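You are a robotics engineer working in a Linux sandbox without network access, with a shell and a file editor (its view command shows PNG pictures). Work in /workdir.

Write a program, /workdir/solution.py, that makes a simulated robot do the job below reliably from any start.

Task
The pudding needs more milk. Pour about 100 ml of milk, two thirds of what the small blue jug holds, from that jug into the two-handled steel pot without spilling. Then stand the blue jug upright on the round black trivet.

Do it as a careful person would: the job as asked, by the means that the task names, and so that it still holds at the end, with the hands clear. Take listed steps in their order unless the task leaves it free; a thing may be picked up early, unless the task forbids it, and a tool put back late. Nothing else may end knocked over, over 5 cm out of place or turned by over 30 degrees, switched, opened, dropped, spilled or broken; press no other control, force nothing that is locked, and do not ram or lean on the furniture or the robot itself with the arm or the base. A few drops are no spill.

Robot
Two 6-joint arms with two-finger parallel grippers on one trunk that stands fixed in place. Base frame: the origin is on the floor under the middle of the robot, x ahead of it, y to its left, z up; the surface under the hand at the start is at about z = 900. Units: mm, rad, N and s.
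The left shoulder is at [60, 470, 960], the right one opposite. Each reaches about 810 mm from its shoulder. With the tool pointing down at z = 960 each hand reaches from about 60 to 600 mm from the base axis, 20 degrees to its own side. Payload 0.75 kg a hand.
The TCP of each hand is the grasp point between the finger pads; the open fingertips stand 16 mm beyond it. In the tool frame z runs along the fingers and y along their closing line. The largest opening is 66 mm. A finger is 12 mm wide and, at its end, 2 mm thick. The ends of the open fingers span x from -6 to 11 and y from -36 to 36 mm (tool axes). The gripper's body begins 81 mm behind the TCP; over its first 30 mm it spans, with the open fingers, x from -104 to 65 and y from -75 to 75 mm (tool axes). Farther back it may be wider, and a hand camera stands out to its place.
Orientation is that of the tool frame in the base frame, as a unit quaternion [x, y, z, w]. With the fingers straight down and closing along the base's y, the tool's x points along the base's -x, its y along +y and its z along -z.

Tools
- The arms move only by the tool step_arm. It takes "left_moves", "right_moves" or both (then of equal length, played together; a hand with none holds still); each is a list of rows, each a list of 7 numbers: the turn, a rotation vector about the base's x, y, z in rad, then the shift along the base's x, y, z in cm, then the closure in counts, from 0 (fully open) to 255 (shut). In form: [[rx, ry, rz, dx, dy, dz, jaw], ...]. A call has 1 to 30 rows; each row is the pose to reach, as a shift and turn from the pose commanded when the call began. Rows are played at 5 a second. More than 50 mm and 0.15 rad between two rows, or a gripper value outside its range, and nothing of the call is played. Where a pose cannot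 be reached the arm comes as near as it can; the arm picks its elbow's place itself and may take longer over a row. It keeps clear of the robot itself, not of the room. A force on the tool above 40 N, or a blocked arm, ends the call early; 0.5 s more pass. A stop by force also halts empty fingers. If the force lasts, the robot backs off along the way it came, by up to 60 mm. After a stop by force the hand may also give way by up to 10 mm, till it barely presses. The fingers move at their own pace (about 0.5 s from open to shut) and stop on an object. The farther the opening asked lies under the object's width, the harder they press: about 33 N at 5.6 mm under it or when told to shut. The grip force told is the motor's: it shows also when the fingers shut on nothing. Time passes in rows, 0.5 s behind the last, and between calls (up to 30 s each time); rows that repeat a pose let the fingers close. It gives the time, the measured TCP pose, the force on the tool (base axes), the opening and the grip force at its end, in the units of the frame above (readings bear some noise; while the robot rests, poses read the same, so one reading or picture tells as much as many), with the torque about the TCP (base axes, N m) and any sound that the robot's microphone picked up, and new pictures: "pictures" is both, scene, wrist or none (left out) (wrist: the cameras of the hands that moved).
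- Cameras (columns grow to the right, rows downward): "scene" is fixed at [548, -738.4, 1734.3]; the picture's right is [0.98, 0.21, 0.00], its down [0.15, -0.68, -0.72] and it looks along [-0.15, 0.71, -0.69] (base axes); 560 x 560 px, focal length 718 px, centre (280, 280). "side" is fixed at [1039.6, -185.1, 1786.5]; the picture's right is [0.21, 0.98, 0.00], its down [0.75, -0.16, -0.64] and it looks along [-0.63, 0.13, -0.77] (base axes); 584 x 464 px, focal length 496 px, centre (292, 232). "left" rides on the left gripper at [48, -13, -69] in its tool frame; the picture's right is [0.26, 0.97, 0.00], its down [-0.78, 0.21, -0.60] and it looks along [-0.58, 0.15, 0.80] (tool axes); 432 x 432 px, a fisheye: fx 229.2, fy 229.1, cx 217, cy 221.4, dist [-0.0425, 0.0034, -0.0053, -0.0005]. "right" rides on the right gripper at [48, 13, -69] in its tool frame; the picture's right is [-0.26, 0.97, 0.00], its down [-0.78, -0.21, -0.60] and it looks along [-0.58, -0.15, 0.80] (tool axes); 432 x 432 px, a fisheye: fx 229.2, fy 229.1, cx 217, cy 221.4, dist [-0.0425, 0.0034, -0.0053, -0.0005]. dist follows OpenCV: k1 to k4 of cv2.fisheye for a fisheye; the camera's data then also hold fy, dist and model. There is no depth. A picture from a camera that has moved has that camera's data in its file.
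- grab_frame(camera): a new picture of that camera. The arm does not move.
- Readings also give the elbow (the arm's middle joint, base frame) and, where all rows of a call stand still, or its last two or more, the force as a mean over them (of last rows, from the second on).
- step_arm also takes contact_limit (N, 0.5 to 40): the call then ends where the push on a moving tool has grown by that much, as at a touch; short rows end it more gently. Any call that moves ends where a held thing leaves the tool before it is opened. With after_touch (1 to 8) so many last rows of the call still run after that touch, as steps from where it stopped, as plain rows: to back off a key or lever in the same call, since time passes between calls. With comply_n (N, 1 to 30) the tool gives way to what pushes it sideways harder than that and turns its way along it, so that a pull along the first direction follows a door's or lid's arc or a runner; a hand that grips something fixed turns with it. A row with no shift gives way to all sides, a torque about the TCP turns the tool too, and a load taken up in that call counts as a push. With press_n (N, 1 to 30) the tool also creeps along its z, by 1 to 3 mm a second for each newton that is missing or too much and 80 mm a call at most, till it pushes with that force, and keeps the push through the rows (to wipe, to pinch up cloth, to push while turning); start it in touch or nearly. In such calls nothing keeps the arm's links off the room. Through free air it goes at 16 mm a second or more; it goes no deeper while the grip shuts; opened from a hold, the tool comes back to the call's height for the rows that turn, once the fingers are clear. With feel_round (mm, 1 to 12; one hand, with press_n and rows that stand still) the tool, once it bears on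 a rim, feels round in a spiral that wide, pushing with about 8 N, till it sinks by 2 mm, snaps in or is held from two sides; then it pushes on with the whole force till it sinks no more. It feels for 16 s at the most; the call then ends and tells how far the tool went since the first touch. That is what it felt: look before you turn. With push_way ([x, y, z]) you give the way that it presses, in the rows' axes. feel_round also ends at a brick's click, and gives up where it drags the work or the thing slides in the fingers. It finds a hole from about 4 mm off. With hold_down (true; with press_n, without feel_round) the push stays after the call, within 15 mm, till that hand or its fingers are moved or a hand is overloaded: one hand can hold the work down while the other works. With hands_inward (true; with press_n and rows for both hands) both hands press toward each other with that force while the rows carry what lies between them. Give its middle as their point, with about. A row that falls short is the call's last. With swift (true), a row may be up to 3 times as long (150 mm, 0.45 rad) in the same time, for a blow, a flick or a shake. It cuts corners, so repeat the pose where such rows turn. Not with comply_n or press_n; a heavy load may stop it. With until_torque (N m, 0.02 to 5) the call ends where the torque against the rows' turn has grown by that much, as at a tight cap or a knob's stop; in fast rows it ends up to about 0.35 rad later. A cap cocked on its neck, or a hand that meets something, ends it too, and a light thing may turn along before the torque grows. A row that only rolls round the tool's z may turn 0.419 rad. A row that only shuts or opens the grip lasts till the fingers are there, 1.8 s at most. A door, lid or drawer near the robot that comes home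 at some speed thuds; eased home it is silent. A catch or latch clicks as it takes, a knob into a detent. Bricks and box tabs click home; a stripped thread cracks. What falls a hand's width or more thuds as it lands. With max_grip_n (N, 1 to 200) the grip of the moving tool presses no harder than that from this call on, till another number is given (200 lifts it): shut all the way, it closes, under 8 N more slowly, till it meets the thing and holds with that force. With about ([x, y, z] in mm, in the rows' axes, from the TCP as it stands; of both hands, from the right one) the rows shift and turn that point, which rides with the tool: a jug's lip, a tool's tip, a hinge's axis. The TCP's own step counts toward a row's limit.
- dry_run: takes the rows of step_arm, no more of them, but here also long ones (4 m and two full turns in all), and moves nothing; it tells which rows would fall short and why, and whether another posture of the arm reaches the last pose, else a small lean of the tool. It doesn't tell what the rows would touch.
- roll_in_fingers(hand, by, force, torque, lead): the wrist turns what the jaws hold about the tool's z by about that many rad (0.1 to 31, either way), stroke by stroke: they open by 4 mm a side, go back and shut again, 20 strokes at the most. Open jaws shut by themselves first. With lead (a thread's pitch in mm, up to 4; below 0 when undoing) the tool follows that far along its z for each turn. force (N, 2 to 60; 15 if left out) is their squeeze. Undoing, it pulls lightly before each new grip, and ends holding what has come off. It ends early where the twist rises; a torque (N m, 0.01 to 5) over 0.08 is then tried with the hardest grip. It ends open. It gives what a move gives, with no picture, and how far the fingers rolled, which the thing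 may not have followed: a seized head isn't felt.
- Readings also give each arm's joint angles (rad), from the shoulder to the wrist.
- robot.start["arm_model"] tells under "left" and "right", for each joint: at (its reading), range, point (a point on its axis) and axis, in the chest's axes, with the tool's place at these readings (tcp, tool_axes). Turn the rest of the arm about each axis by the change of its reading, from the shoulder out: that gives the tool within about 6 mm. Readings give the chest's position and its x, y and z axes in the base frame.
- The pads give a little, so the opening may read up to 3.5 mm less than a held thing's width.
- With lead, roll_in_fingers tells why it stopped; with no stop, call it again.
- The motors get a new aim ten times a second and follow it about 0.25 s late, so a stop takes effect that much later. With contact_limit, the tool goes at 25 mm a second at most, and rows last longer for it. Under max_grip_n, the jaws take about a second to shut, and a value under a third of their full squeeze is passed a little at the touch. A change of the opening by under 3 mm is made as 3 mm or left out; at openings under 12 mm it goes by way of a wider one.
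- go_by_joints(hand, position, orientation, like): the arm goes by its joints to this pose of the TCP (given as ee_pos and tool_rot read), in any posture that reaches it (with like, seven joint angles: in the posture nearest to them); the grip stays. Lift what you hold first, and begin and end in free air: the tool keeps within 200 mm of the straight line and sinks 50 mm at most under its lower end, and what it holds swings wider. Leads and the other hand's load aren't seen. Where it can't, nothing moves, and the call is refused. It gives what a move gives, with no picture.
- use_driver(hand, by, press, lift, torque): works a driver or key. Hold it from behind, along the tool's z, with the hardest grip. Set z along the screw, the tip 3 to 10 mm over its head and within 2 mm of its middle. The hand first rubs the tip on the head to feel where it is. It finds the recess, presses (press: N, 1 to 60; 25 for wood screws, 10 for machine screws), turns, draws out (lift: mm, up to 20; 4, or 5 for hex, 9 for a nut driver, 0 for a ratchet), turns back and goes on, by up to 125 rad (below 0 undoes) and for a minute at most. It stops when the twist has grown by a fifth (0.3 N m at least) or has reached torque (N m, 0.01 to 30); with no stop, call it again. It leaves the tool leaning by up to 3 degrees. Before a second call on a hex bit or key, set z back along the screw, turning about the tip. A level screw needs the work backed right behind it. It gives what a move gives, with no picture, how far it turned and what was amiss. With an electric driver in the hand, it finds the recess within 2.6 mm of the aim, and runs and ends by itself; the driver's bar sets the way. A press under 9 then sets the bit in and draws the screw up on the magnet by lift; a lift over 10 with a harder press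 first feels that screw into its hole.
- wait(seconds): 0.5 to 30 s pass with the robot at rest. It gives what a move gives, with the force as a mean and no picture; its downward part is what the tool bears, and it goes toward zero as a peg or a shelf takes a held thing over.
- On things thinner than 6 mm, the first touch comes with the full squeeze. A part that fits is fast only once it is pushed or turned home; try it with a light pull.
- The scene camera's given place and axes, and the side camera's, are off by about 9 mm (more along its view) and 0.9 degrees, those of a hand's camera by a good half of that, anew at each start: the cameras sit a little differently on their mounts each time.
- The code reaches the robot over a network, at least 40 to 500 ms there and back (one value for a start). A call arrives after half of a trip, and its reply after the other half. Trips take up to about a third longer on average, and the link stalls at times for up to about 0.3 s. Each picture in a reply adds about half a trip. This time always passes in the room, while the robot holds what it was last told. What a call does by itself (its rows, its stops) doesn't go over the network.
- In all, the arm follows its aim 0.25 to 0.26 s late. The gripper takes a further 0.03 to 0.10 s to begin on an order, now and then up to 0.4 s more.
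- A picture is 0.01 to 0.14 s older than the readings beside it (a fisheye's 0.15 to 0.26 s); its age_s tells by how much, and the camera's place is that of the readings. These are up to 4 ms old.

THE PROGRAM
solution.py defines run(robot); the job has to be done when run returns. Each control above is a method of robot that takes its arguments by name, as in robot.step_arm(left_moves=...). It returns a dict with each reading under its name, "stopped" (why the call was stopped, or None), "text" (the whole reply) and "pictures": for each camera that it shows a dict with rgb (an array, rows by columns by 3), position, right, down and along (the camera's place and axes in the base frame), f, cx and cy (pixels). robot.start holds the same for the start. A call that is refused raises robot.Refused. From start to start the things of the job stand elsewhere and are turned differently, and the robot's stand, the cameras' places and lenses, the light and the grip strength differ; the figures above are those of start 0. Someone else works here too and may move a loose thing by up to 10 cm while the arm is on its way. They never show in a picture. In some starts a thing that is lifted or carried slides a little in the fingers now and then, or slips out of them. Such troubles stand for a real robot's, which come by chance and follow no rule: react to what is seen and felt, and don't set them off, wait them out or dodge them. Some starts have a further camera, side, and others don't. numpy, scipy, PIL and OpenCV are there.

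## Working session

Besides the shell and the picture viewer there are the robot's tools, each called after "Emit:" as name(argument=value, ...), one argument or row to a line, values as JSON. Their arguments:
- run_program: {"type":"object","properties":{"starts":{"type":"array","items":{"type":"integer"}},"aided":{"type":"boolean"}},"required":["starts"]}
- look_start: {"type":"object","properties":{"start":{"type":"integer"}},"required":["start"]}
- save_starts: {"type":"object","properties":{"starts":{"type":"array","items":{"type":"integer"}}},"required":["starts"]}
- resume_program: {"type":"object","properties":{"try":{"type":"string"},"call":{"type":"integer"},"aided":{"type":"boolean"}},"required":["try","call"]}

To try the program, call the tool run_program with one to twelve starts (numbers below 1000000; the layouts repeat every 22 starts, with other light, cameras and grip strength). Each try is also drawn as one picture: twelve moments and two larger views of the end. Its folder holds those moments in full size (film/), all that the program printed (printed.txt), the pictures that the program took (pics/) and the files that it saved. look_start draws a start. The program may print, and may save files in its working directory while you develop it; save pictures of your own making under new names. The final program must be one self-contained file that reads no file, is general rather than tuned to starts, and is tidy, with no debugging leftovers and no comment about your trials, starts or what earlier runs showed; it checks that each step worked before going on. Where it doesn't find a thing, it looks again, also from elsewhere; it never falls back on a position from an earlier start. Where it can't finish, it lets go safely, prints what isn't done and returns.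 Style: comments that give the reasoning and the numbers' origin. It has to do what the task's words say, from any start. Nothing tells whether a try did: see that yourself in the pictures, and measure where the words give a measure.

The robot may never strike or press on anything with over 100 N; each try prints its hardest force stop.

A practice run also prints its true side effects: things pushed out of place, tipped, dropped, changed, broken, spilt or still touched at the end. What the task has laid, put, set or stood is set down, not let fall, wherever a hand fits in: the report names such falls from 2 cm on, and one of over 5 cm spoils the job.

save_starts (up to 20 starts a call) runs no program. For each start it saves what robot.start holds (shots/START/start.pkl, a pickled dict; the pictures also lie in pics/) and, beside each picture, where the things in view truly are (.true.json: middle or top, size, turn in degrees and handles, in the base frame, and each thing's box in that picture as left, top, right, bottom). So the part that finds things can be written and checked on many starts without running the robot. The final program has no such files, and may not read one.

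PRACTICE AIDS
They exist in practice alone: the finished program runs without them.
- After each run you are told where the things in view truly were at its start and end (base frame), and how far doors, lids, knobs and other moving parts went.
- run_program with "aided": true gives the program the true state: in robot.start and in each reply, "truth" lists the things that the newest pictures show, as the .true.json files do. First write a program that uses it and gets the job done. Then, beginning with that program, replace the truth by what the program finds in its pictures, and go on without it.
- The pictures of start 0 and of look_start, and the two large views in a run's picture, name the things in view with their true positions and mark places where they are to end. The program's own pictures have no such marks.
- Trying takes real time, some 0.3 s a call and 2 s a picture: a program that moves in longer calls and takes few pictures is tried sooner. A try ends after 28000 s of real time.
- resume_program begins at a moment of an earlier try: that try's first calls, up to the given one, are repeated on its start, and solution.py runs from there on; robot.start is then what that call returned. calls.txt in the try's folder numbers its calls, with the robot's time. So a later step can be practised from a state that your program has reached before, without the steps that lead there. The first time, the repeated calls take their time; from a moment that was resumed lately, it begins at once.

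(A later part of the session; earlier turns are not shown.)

View /workdir/dev/out.png

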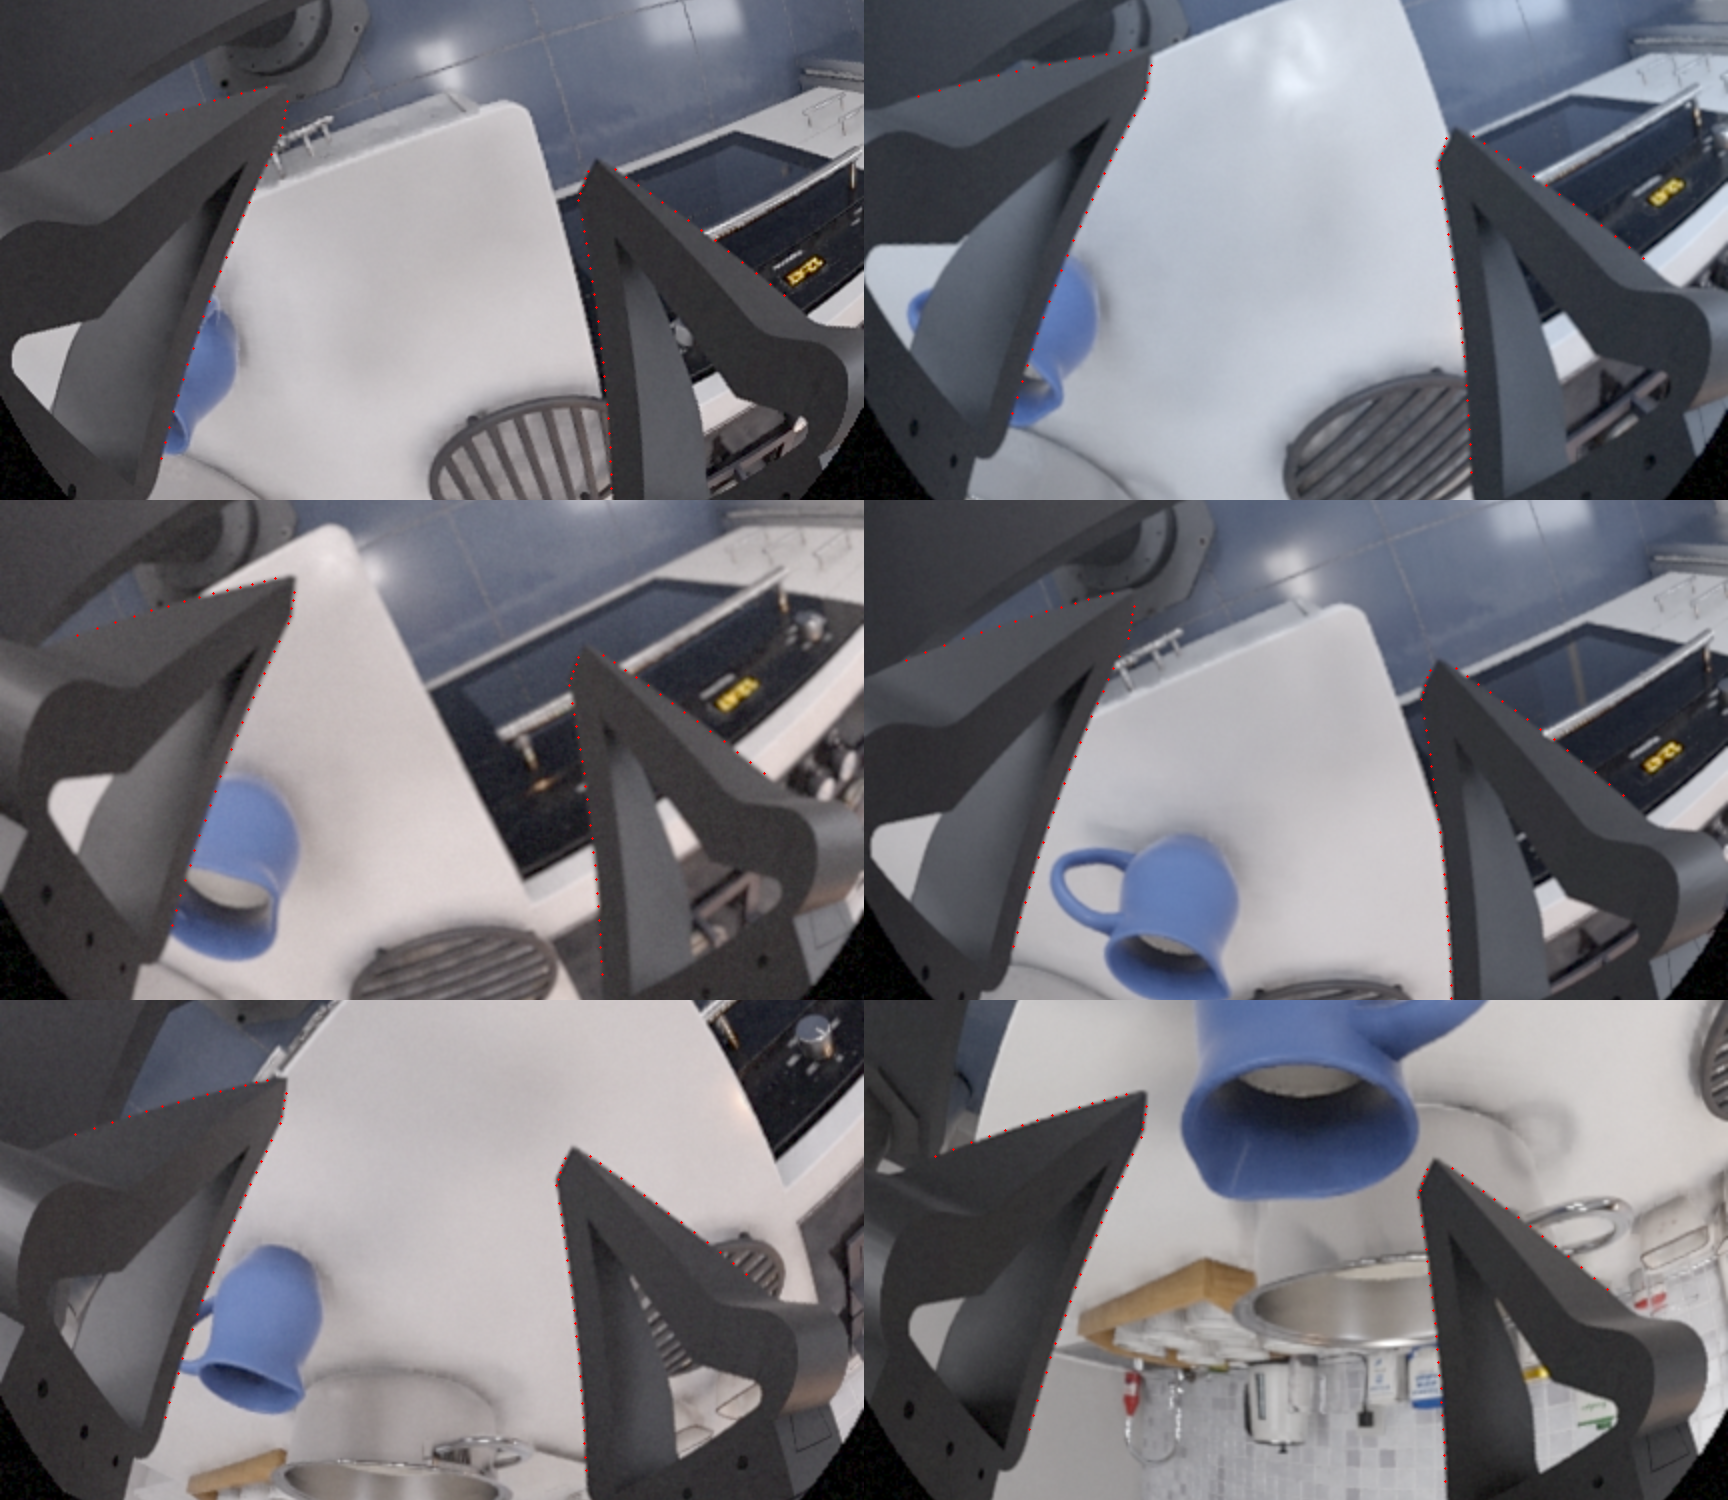

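```bash
cd /workdir; ls; ls dev runs; cat dev/kin.py; cat dev/mv.py; cat dev/geo.py
```

```text
dev
pics
runs
shots
solution.py
start0
dev:
__pycache__
fing.pkl
fitfing.py
fitshape.py
geo.py
kin.py
m_scene0.png
m_scene12.png
mont.py
mv.py
out.png
shape.pkl
show.py
summ.py
vol.py

runs:
003_start4
004_start8
005_start0
005_start10
005_start12
005_start13
005_start18
005_start2
005_start21
005_start7
006_start11
006_start14
006_start18
006_start2
006_start21
006_start8
import numpy as np
from scipy.spatial.transform import Rotation as Rot
def rx(a): c,s=np.cos(a),np.sin(a); return np.array([[1,0,0],[0,c,-s],[0,s,c]])
def ry(a): c,s=np.cos(a),np.sin(a); return np.array([[c,0,s],[0,1,0],[-s,0,c]])
def rz(a): c,s=np.cos(a),np.sin(a); return np.array([[c,-s,0],[s,c,0],[0,0,1]])
def T(R=np.eye(3),p=(0,0,0)):
    M=np.eye(4); M[:3,:3]=R; M[:3,3]=p; return M
inv=np.linalg.inv
L1=np.hypot(300,60); A1=np.arctan2(60,300); L2=300.; L3=200.
LO=np.array([-3.054,-1.815,0.035,-3.054,-1.833,-3.054]); HI=np.array([3.054,1.222,3.107,3.054,2.199,3.054])
def sh(hand): return (np.array([60,470,960.]),-1) if hand=='left' else (np.array([60,-470,960.]),1)
def fk(q,hand='left'):
    S,s=sh(hand); Z=rz(s*q[0]); E=S+Z@ry(q[1]+A1)@[0,0,L1]; F=Z@ry(q[1]+q[2]); W=E+F@[0,0,L2]
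    R=F@rz(s*q[3])@ry(q[4])@rz(s*q[5]); return T(R,W+R[:,2]*L3)
def ik(M,hand='left',flip=False):
    S,s=sh(hand); R=M[:3,:3]; w=M[:3,3]-L3*R[:,2]-S; d=np.linalg.norm(w); az=np.arctan2(w[1],w[0])
    dd=min(d,L1+L2-1e-3); el=np.arccos(w[2]/d)
    a=np.arccos(np.clip((L1*L1+dd*dd-L2*L2)/(2*L1*dd),-1,1)); b=np.arccos(np.clip((L2*L2+dd*dd-L1*L1)/(2*L2*dd),-1,1))
    q2=el-a-A1; q3=el+b-q2
    Q=(rz(az)@ry(q2+q3)).T@R; g=-1 if flip else 1
    q5=g*np.arccos(np.clip(Q[2,2],-1,1)); q4=np.arctan2(g*Q[1,2],g*Q[0,2]); q6=np.arctan2(g*Q[2,1],-g*Q[2,0])
    return np.array([s*az,q2,q3,s*q4,q5,s*q6]),d
def tool(az,pitch,roll=0):
    return rz(az)@ry(np.pi-pitch)@rz(roll)
def joints(r,hand='left'): return np.array(r[hand+'_joint angles'])[[0,1,3,4,5,6]]
def pose(r,h='left'): return T(Rot.from_quat(r[h+'_tool_rot']).as_matrix(),r[h+'_ee_pos'])
import numpy as np, pickle
from kin import *
np.set_printoptions(suppress=True,precision=2,linewidth=150)
class Arm:
    def __init__(s,robot,hand='left',log=None):
        s.robot=robot; s.h=hand; s.r=robot.start; s.jaw=0; s.log=log if log is not None else []; s.cmd=pose(s.r,hand); s.out=open('log.txt','a')
    def M(s): return pose(s.r,s.h)
    def play(s,Ms,pics='none',hold=2,tag='',**kw):
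        M0=s.cmd; Ms=list(Ms)+[Ms[-1]]*hold; qb=joints(s.r,s.h)
        while Ms:
            ch,Ms=Ms[:30],Ms[30:]
            rows=[list(Rot.from_matrix(M[:3,:3]@M0[:3,:3].T).as_rotvec())+list((M[:3,3]-M0[:3,3])/10)+[s.jaw] for M in ch]
            s.r=s.robot.step_arm(**{s.h+'_moves':rows},pictures=pics if not Ms else 'none',**kw); M0=ch[-1]
            if s.r['stopped']: break
        M=s.M(); s.cmd=M if s.r['stopped'] else M0; s.r['cmd']=s.cmd; s.r['qb']=qb; s.r['tag']=tag; s.r['hand']=s.h; s.log.append(s.r)
        print(tag,s.h,'t',s.r['time_s'],'err',M[:3,3]-M0[:3,3],np.degrees(Rot.from_matrix(M[:3,:3]@M0[:3,:3].T).as_rotvec()),s.r['stopped'],joints(s.r,s.h),s.r[s.h+'_contact_force'],s.r[s.h+'_gripper_width'],s.r[s.h+'_finger_force'],file=s.out,flush=True)
        return s.r
    def joint(s,M,pics='none',step=30,astep=0.12,q=None,**kw):
        q0=ik(s.cmd,s.h)[0]; q1=ik(M,s.h)[0] if q is None else q
        for n in range(1,200):
            Ms=[fk(q0+(q1-q0)*k/n,s.h) for k in range(n+1)]
            if all(np.linalg.norm(a[:3,3]-b[:3,3])<step and Rot.from_matrix(a[:3,:3]@b[:3,:3].T).magnitude()<astep for a,b in zip(Ms,Ms[1:])): break
        return s.play(Ms[1:],pics,**kw)
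    def line(s,M,pics='none',step=20,astep=0.08,**kw):
        M0=s.cmd; rv=Rot.from_matrix(M[:3,:3]@M0[:3,:3].T).as_rotvec(); d=M[:3,3]-M0[:3,3]
        n=int(max(np.linalg.norm(d)/step,np.linalg.norm(rv)/astep))+1
        return s.play([T(Rot.from_rotvec(rv*k/n).as_matrix()@M0[:3,:3],M0[:3,3]+d*k/n) for k in range(1,n+1)],pics,**kw)
    def grip(s,jaw,pics='none',**kw):
        s.jaw=jaw; return s.play([s.cmd],pics,hold=3,**kw)
def look_at(campos,target,up,hand='left'):
    # tool pose whose camera is at campos and looks at target; tool -x points toward 'up' side
    y=-1 if hand=='left' else 1
    a_t=np.array([-0.577,-y*0.153,0.802]); a=np.array(target,float)-campos; a/=np.linalg.norm(a)
    def fr(a,u): u=u-a*(a@u); u/=np.linalg.norm(u); return np.array([a,u,np.cross(a,u)]).T
    R=fr(a,np.array(up,float))@fr(a_t/np.linalg.norm(a_t),np.array([-1.,0,0])).T
    return T(R,campos-R@[48,y*12.6,-69.7])
def truth(r,name): return [t for t in r['truth'] if t['name']==name and 'centre' in t][0]
def true_jug(r):
    j=truth(r,'milk jug'); R=rz(np.radians(j['yaw']+180)); return T(R,np.array([*j['centre'][:2],j['foot_top_z'][0]])+R[:,0]*18.4)
def U(a): return np.array([np.cos(a),np.sin(a),0])
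import numpy as np, cv2, json, pickle, glob
from scipy.spatial.transform import Rotation as Rot
class Cam:
    def __init__(s,d,rgb=None):
        s.p=np.array(d['position'],float)
        M=np.array([d['right'],d['down'],d['along']],float).T
        u,_,vt=np.linalg.svd(M); s.R=u@vt
        s.fx=d['f']; s.fy=d.get('fy',d['f']); s.cx=d['cx']; s.cy=d['cy']
        s.k=np.array(d['dist'],float) if d.get('model')=='fisheye' else None
        s.rgb=d.get('rgb',rgb); s.d=d
    def copy(s):
        import copy; c=copy.copy(s); c.p=s.p.copy(); c.R=s.R.copy(); return c
    def pc(s,Q):
        if s.k is None: return np.stack([s.fx*Q[...,0]/Q[...,2]+s.cx,s.fy*Q[...,1]/Q[...,2]+s.cy],-1)
        r=np.hypot(Q[...,0],Q[...,1])+1e-9; t=np.arctan2(r,Q[...,2]); t2=t*t
        td=t*(1+t2*(s.k[0]+t2*(s.k[1]+t2*(s.k[2]+t2*s.k[3]))))
        return np.stack([s.fx*td*Q[...,0]/r+s.cx,s.fy*td*Q[...,1]/r+s.cy],-1)
    def proj(s,P): return s.pc((np.asarray(P,float)-s.p)@s.R)
    def rayc(s,uv):
        uv=np.asarray(uv,float); x=(uv[...,0]-s.cx)/s.fx; y=(uv[...,1]-s.cy)/s.fy
        if s.k is None: v=np.stack([x,y,np.ones_like(x)],-1); return v/np.linalg.norm(v,axis=-1,keepdims=True)
        td=np.hypot(x,y)+1e-9; t=td.copy()
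        for _ in range(8):
            t2=t*t; t=np.minimum(td/(1+t2*(s.k[0]+t2*(s.k[1]+t2*(s.k[2]+t2*s.k[3])))),1.5)
        return np.stack([np.sin(t)*x/td,np.sin(t)*y/td,np.cos(t)],-1)
    def ray(s,uv): return s.rayc(uv)@s.R.T
def load(f):
    d=json.load(open(f[:-4]+'.json')); return Cam(d,cv2.imread(f)[:,:,::-1].copy())
def virt(cam,target,fov=0.9,n=600,up=(0,0,1)):
    a=np.array(target,float)-cam.p; a/=np.linalg.norm(a); r=np.cross(a,up); r/=np.linalg.norm(r); d=np.cross(a,r)
    f=n/2/np.tan(fov/2); g=(np.arange(n)-n/2)/f
    D=a+g[None,:,None]*r+g[:,None,None]*d
    uv=cam.proj(cam.p+D).astype(np.float32)
    return cv2.remap(cam.rgb,uv[...,0],uv[...,1],cv2.INTER_CUBIC)
```

```bash
cd /workdir; cat solution.py; cat dev/fitshape.py; cat dev/fitfing.py; cat dev/show.py dev/mont.py
```

```text
import sys; sys.path.insert(0,'/workdir/dev')
from mv import *
def run(robot):
    log=[robot.start]; L=Arm(robot,'left',log); R=Arm(robot,'right',log)
    J=true_jug(robot.start); c=J[:3,3]; az=np.arctan2(c[1]-470,c[0]-60)
    L.joint(T(tool(az,0.4),c+[0,0,230]))
    L.joint(T(tool(az,0.4),c+[0,0,150]-U(az)*25),'wrist',tag='level')
    L.joint(T(tool(-0.3,0.),[330,330,1100]))
    L.joint(T(tool(-0.7,-0.05,0.5),[340,290,1040]))
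    for j in (0,85,170,255): L.grip(j,'wrist',tag='fingers')
    R.joint(T(tool(0.6,-0.05,-0.9),[330,-250,980]))
    for j in (0,85,170,255): R.grip(j,'wrist',tag='fingers')
    L.jaw=R.jaw=0
    if robot.start['left_ee_pos'][1]>400:
        L.joint(T(tool(-0.9,0.3),[400,100,1150]))
        for roll in (0,0.8,1.57,2.4,-1.57):
            L.joint(T(tool(-1.2,0.,roll),[340,60,1090]))
            R.joint(look_at(np.array([335,-110,1135.]),[340,60,1125],[0,0,1],'right'),'wrist',tag='other')
    else:
        rng=np.random.default_rng(1)
        for base in (T(tool(-0.8,0.7,2.4),[380,150,1100]),T(tool(-0.85,0.9,1.7),[540,-50,1180])):
            L.joint(base); q=ik(base)[0]
            for k in range(12):
                L.joint(None,q=q+rng.uniform(-1,1,6)*[.06,.05,.06,.1,.1,.1],tag='hyst')
    pickle.dump(log,open('log.pkl','wb'))
import sys; sys.path.insert(0,'/workdir/dev')
from geo import *
from mont import mont
from scipy.interpolate import CubicSpline, PchipInterpolator
from scipy.ndimage import map_coordinates
ZK=np.array([1,6,14,22,30,38,48,58,68,78,86,93,98.5])
P0=dict(r=np.array([26,28.5,32,35.5,37.5,37.3,35.5,33,30.5,28.5,28,28.8,29.5]),
        sp=np.array([8.,75,0.45,1.5,0.]),  # size, z0, width, power, dz
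        h=np.array([[-26,81],[-38,86],[-52,88],[-66,80],[-73,64],[-68,48],[-53,35],[-35,30]],float).ravel(),
        ht=np.array([4.1,5.5]),wall=np.array([1.5]))
def pack(P): return np.concatenate([P[k] for k in P0])
def unpack(x):
    o={};i=0
    for k in P0: o[k]=x[i:i+len(P0[k])]; i+=len(P0[k])
    return o
def mesh(P):
    f=CubicSpline(ZK,P['r'],bc_type='natural'); z=np.linspace(1,98.5,40); r=f(z); w=P['wall'][0]
    a=np.linspace(0,np.pi,7)[1:]
    R=np.r_[r[0]-4,r[0]-1,r,r[-1]-w+w*np.cos(a),r[-2]-2*w]; Z=np.r_[0,0.1,z,98.5+1.5*np.sin(a),z[-2]]
    ph=np.linspace(-np.pi,np.pi,73)
    s,z0,wd,pw,dz=P['sp']
    b=(np.clip((Z-z0)/(100-z0),1e-6,1)**pw)[:,None]*np.exp(-(ph/wd)**2)[None]
    RR=R[:,None]+s*b
    body=np.stack([RR*np.cos(ph),RR*np.sin(ph),Z[:,None]+dz*b],-1)
    H=P['h'].reshape(-1,2); g=CubicSpline(np.arange(len(H)),H,bc_type='natural'); t=np.linspace(0,len(H)-1,36)
    c=g(t); d=g(t,1); d/=np.linalg.norm(d,axis=1,keepdims=True); n=np.stack([d[:,1],-d[:,0]],1)
    ps=np.linspace(0,2*np.pi,17)
    xz=c[:,None]+P['ht'][0]*np.cos(ps)[None,:,None]*n[:,None]
    han=np.stack([xz[...,0],np.broadcast_to(P['ht'][1]*np.sin(ps),xz.shape[:2]),xz[...,1]],-1)
    return [body,han]
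def normals(G,sign):
    n=np.cross(np.gradient(G,axis=1),np.gradient(G,axis=0)); return sign*n/(np.linalg.norm(n,axis=-1,keepdims=True)+1e-12)
def flat(M): return np.concatenate([g.reshape(-1,3) for g in M])
def render(M,cam,S=2):
    m=np.zeros((cam.rgb.shape[0]*S,cam.rgb.shape[1]*S),np.uint8)
    for G in M:
        uv=np.round(((cam.proj(G)+0.5)*S-0.5)*16).astype(np.int32)
        q=np.stack([uv[:-1,:-1],uv[1:,:-1],uv[1:,1:],uv[:-1,1:]],2).reshape(-1,4,2)
        for a in q: cv2.fillConvexPoly(m,a,1,8,4)
        if G is M[0]: cv2.fillPoly(m,[uv[0]],1,8,4); cv2.fillPoly(m,[uv[-1]],1,8,4)
    return m
def contour(M,cam):
    ia=[];ib=[];w=[];N=[];off=0
    for G,sg in zip(M,(1,1)):
        n=normals(G,sg)
        if G is M[1] and n[18,0,0]>0: n=-n
        s=((G-cam.p)*n).sum(-1); I=np.arange(s.size).reshape(s.shape)
        for A,B in ((I[:-1],I[1:]),(I[:,:-1],I[:,1:])):
            A=A.ravel();B=B.ravel(); sa=s.ravel()[A]; sb=s.ravel()[B]; k=sa*sb<0
            t=sa[k]/(sa[k]-sb[k]); ia.append(A[k]+off); ib.append(B[k]+off); w.append(t)
            N.append(n.reshape(-1,3)[A[k]]*(1-t[:,None])+n.reshape(-1,3)[B[k]]*t[:,None])
        off+=s.size
    ia,ib,w,N=map(np.concatenate,(ia,ib,w,N)); F=flat(M); X=F[ia]*(1-w[:,None])+F[ib]*w[:,None]
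    uv=cam.proj(X); n2=cam.proj(X+0.1*N)-uv; n2/=np.linalg.norm(n2,axis=1,keepdims=True)
    m=render(M,cam); ok=np.ones(len(uv),bool)
    for d in (1.5,3):
        q=((uv+d*n2)+0.5)*2-0.5; ok&=map_coordinates(m,[q[:,1],q[:,0]],order=0,cval=1)==0
    ok&=np.hypot(uv[:,0]-cam.cx,uv[:,1]-cam.cy)<225
    ok&=(uv>3).all(1)&(uv<428).all(1)
    return ia[ok],ib[ok],w[ok],uv[ok],n2[ok]
def edges(cam,uv,n2,L):
    s=np.arange(-L-2,L+2.01,0.5); q=uv[:,None]+s[None,:,None]*n2[:,None]
    pr=map_coordinates(cam.B,[q[...,1],q[...,0]],order=1,mode='nearest')
    g=pr[:,:-4]-pr[:,4:]; ss=s[2:-2]
    k=np.argmax(g[:,1:-1],1)+1; i=np.arange(len(k)); a,b,c=g[i,k-1],g[i,k],g[i,k+1]
    d=ss[k]+0.5*np.clip(0.5*(a-c)/np.minimum(a-2*b+c,-1e-6),-1,1)
    return uv+d[:,None]*n2,b>cam.thr
def moved(cam,x):
    c=cam.copy(); Q=Rot.from_rotvec(x[:3]).as_matrix(); o=np.array([0,0,60.])
    c.R=Q@cam.R; c.p=Q@(cam.p-o)+o+x[3:]; return c
def tojug(cam,centre,yaw):
    a=np.radians(yaw+180); Q=Rot.from_euler('z',a).as_matrix(); o=np.array([centre[0],centre[1],900.])+Q[:,0]*20
    cam.p=Q.T@(cam.p-o); cam.R=Q.T@cam.R
    f=cv2.GaussianBlur(cam.rgb.astype(np.float32),(0,0),0.7); cam.B=f[...,2]-f[...,0]; cam.thr=12
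    return cam
if __name__=='__main__':
    cams=[tojug(load(f'/workdir/runs/004_start8/pics/{f}.png'),[295,-27],177) for f in ['002_right','004_right','005_right','006_right','007_right','009_right','013_left','015_left','016_left','018_left']]
    cams+=[tojug(load(f'/workdir/runs/003_start4/pics/{k:03d}_left.png'),[322,145],-103) for k in range(2,11)]
    c0=[c.copy() for c in cams]
    x=pack(P0)
    # coarse: centroid shift
    for i,c in enumerate(cams):
        m=render(mesh(P0),c)[::2,::2]; f=c.rgb.astype(float); bl=((c.B>35)&(c.B>0.3*f[...,2])).astype(np.uint8)
        n,lab,st,ce=cv2.connectedComponentsWithStats(bl); k=max(range(1,n),key=lambda k:((lab==k)&(m>0)).sum())
        cs,_=cv2.findContours((lab==k).astype(np.uint8),cv2.RETR_EXTERNAL,cv2.CHAIN_APPROX_NONE)
        def cen(cs): 
            mm=cv2.moments(max(cs,key=len)); return np.array([mm['m10'],mm['m01']])/mm['m00']
        a=c.ray(cen(cs)); b=c.ray(cen(cv2.findContours(m.copy(),cv2.RETR_EXTERNAL,cv2.CHAIN_APPROX_NONE)[0]))
        c.R=Rot.from_rotvec(np.cross(a,b)).as_matrix()@c.R
    for it,L in enumerate([14,12,10,8,6,5,4,4,3,3,3,2,2,2,2,2]):
        M=mesh(unpack(x)); F=flat(M); shape=it>=4
        dF=[(flat(mesh(unpack(x+0.01*e)))-F)/0.01 for e in np.eye(len(x))] if shape else []
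        nx=len(x); A=np.zeros((nx+6*len(cams),)*2); b=np.zeros(len(A)); rs=[]
        for i,c in enumerate(cams):
            ia,ib,w,uv,n2=contour(M,c); tg,ok=edges(c,uv,n2,L); ia,ib,w,uv,n2,tg=[a[ok] for a in (ia,ib,w,uv,n2,tg)]
            g=lambda F:F[ia]*(1-w[:,None])+F[ib]*w[:,None]
            X=g(F); r=((tg-uv)*n2).sum(1); J=np.zeros((len(r),len(A)))
            for j,d in enumerate(dF): J[:,j]=((c.proj(X+0.01*g(d))-uv)*n2).sum(1)/0.01
            for j in range(6): J[:,nx+6*i+j]=((moved(c,1e-4*np.eye(6)[j]).proj(X)-uv)*n2).sum(1)/1e-4
            W=1/(1+(r/(L/4))**2)**2; A+=J.T@(W[:,None]*J); b+=J.T@(W*r); rs.append(np.median(abs(r)))
        A+=np.diag(np.r_[np.full(nx,3.),np.tile([300,300,300,.02,.02,.02],len(cams))])
        d=np.linalg.solve(A,b); x=x+d[:nx]
        cams=[moved(c,d[nx+6*i:nx+6*i+6]) for i,c in enumerate(cams)]
        print(it,np.round(rs,2))
    P=unpack(x); np.set_printoptions(suppress=True,precision=2,linewidth=150)
    for k in P: print(k,P[k])
    F=flat(mesh(P)); print(F.min(0),F.max(0),F.max(0)-F.min(0))
    ims=[]
    for c,a in zip(cams,c0):
        print('cam err rot',np.degrees(Rot.from_matrix(c.R@a.R.T).as_rotvec()),'pos',c.p-a.p)
        _,_,_,uv,_=contour(mesh(P),c); im=cv2.resize(c.rgb[:,:,::-1],None,fx=2,fy=2,interpolation=cv2.INTER_CUBIC)
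        for u in uv: cv2.circle(im,tuple(np.round((u+.5)*2-.5).astype(int)),0,(0,255,255),-1)
        m=(uv.mean(0)*2).astype(int); im=cv2.copyMakeBorder(im,200,200,200,200,0)[m[1]:m[1]+400,m[0]:m[0]+400]; ims.append(im)
    cv2.imwrite('/workdir/dev/out.png',mont(ims[:16],4))
    for c in cams: c.d=None
    pickle.dump((P,cams),open('/workdir/dev/shape.pkl','wb'))
import sys; sys.path.insert(0,'/workdir/dev')
from geo import *
from mont import mont
from scipy.ndimage import map_coordinates
np.set_printoptions(suppress=True,precision=2,linewidth=170)
def nominal(pic,hand):
    c=Cam(pic); y=1 if hand=='left' else -1
    M=np.array([[0.2562*y,0.9666,0],[-0.7755,0.2058*y,-0.597],[-0.5772,0.1527*y,0.8022]]).T
    u,_,vt=np.linalg.svd(M); c.R=u@vt; c.p=np.array([47.8,-12.6*y,-69.8])
    c.g=cv2.GaussianBlur(np.sqrt(c.rgb.astype(np.float32).max(2)+4),(0,0),0.8); c.lin=cv2.GaussianBlur(c.rgb.astype(np.float32).mean(2),(0,0),0.6)
    return c
# lines as (x,dy,z) end points
LN=np.array([[[4.5,2.,15],[22,12,-25]],   # camera-side outer edge
             [[-5,0,14],[-24,0,-45]],     # far inner edge
             [[3.5,0,16],[-3.5,0,16]]],float)
NS=(14,22,5)
def pts(LN,w):
    X=[];O=[]
    for sy in (1,-1):
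        for k,(l,n) in enumerate(zip(LN,NS)):
            t=np.linspace(0,1,n)[:,None]; P=l[0]*(1-t)+l[1]*t; P=P+[0,w/2,0]
            X.append(P*[1,sy,1]); O.append(np.tile((l[1]-l[0])*[1,sy,1],(n,1)))
    return np.concatenate(X),np.concatenate(O)
def norm2(c,X,D,w):
    uv=c.proj(X); t=c.proj(X+0.01*D)-uv; t/=np.linalg.norm(t,axis=1,keepdims=True); n=np.stack([t[:,1],-t[:,0]],1)
    sg=np.concatenate([np.full(m,s*sy) for sy in (1,-1) for m,s in zip(NS,(1,-1,-1))])
    return uv,n*sg[:,None]
def samp(im,q): return map_coordinates(im,[q[...,1],q[...,0]],order=1,mode='nearest')
def moved(c,x):
    c=c.copy(); c.R=Rot.from_rotvec(x[:3]).as_matrix()@c.R; c.p=c.p+x[3:]; return c
def coarse(cs,ws,LN):
    g=np.arange(-12,12.1,1.); G=np.stack(np.meshgrid(g,g,g,indexing='ij'),-1).reshape(-1,3); sc=-0.002*(G**2).sum(1)
    for c,w in zip(cs,ws):
        X,D=pts(LN,w); uv,n=norm2(c,X,D,w); q=c.proj(X[None]-G[:,None])
        a=samp(c.g,q+3*n); b=samp(c.g,q-3*n); sc+=(np.clip(a-b,-1,3)-np.clip(b-9,0,2)).mean(1)
    return G[sc.argmax()],sc.max()/len(cs)
def edge(c,uv,n,L):
    s=np.arange(-L-2,L+2.01,0.5); pr=samp(c.lin,uv[:,None]+s[None,:,None]*n[:,None]); g=pr[:,4:]-pr[:,:-4]; ss=s[2:-2]
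    k=np.argmax(g[:,1:-1],1)+1; i=np.arange(len(k)); a,b,cc=g[i,k-1],g[i,k],g[i,k+1]
    return ss[k]+0.5*np.clip(0.5*(a-cc)/np.minimum(a-2*b+cc,-1e-6),-1,1),b>25
if __name__=='__main__':
    groups={}
    for f in sorted(glob.glob('/workdir/runs/00[56]_start*/log.pkl')):
        st=int(f.split('start')[1].split('/')[0])
        for r in pickle.load(open(f,'rb')):
            if r.get('tag') in('fingers','level') and r[r['hand']+'_gripper_width']>30:
                h=r['hand']; groups.setdefault((st,h),[]).append((nominal(r['pictures'][h],h),r[h+'_gripper_width']))
    for st in range(40):
        s=pickle.load(open(f'/workdir/shots/{st}/start.pkl','rb'))
        for h in ('left','right'):
            if h=='right' or s['left_ee_pos'][1]<400: groups.setdefault((st,h),[]).append((nominal(s['pictures'][h],h),66.))
    keys=list(groups); x=np.zeros((len(keys),6))
    for i,k in enumerate(keys):
        g=[a for a in groups[k] if a[1]>60]; x[i,3:],sc=coarse(*zip(*g),LN)
    for L in (8,8,6,5,4,3,3,2,2,2,2,2):
        nx=LN.size; A=np.zeros((nx+x.size,)*2); b=np.zeros(len(A)); res=[]
        for i,k in enumerate(keys):
            rr=[]
            for c0,w in groups[k]:
                c=moved(c0,x[i]); X,D=pts(LN,w); uv,n=norm2(c,X,D,w); r,ok=edge(c,uv,n,L); J=np.zeros((len(r),len(A)))
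                for j in range(nx): J[:,j]=((c.proj(pts(LN+1e-3*np.eye(nx)[j].reshape(LN.shape),w)[0])-uv)*n).sum(1)/1e-3
                for j in range(6): J[:,nx+6*i+j]=((moved(c,1e-4*np.eye(6)[j]).proj(X)-uv)*n).sum(1)/1e-4
                W=ok/(1+(r/(L/4))**2)**2/0.5**2; A+=J.T@(W[:,None]*J); b+=J.T@(W*r); rr+=list(abs(r[ok]))
            res.append(np.median(rr))
        pr=np.tile([1/0.006**2]*3+[1/3.**2]*3,len(keys)); A+=np.diag(np.r_[np.full(nx,2.),pr]); b[nx:]-=pr*x.ravel()
        d=np.linalg.solve(A,b); LN=LN+d[:nx].reshape(LN.shape); x=x+d[nx:].reshape(-1,6)
        print(L,np.percentile(res,[10,50,90,100]))
    print(LN); print('mean',x.mean(0)*[57,57,57,1,1,1],'std',x.std(0)*[57,57,57,1,1,1],'max',abs(x).max(0)*[57,57,57,1,1,1])
    ims=[]
    for i,k in list(enumerate(keys))[::2][:8]:
        c0,w=[g for g in groups[k] if g[1]>60][-2]; c=moved(c0,x[i]); im=(255*(c.rgb[:,:,::-1]/255.)**0.6).astype('uint8'); im=cv2.resize(im,None,fx=2,fy=2)
        for u in c.proj(pts(LN,w)[0]): cv2.circle(im,tuple(np.round((u+.5)*2-.5).astype(int)),1,(0,0,255),-1)
        ims.append(im[260:760])
    cv2.imwrite('/workdir/dev/out.png',mont(ims[:6],2))
    pickle.dump((LN,dict(zip(keys,x))),open('/workdir/dev/fing.pkl','wb'))
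import sys, cv2, glob, numpy as np, os
sys.path.insert(0,'/workdir/dev')
from mont import mont
# show.py run cam cols scale [indices]
run,cam,cols,sc=sys.argv[1],sys.argv[2],int(sys.argv[3]),float(sys.argv[4])
fs=sorted(glob.glob(f'{run}/pics/*_{cam}.png'))
if len(sys.argv)>5:
    idx=eval(sys.argv[5]); fs=[fs[i] for i in idx if i<len(fs)]
ims=[]
for f in fs:
    im=cv2.imread(f); im=cv2.resize(im,None,fx=sc,fy=sc,interpolation=cv2.INTER_CUBIC if sc>1 else cv2.INTER_AREA)
    cv2.putText(im,os.path.basename(f)[:3],(5,22),0,0.7,(0,255,255),2); ims.append(im)
cv2.imwrite('/workdir/dev/out.png',mont(ims,cols)); print(len(ims))
import sys, cv2, numpy as np, pickle
def mont(ims, cols, size=None):
    if size: ims=[cv2.resize(i,size,interpolation=cv2.INTER_AREA) for i in ims]
    h=max(i.shape[0] for i in ims); w=max(i.shape[1] for i in ims)
    rows=(len(ims)+cols-1)//cols
    out=np.zeros((rows*h,cols*w,3),np.uint8)
    for k,i in enumerate(ims):
        out[(k//cols)*h:(k//cols)*h+i.shape[0],(k%cols)*w:(k%cols)*w+i.shape[1]]=i
    return out
if __name__=='__main__':
    for a in (0,12):
        ims=[]
        for i in range(a,a+12):
            s=pickle.load(open(f'shots/{i}/start.pkl','rb'))
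            im=s['pictures']['scene']['rgb'][:,:,::-1].copy()
            cv2.putText(im,str(i),(10,30),0,1,(0,255,255),2)
            ims.append(im)
        cv2.imwrite(f'dev/m_scene{a}.png',mont(ims,4,(440,440)))
```

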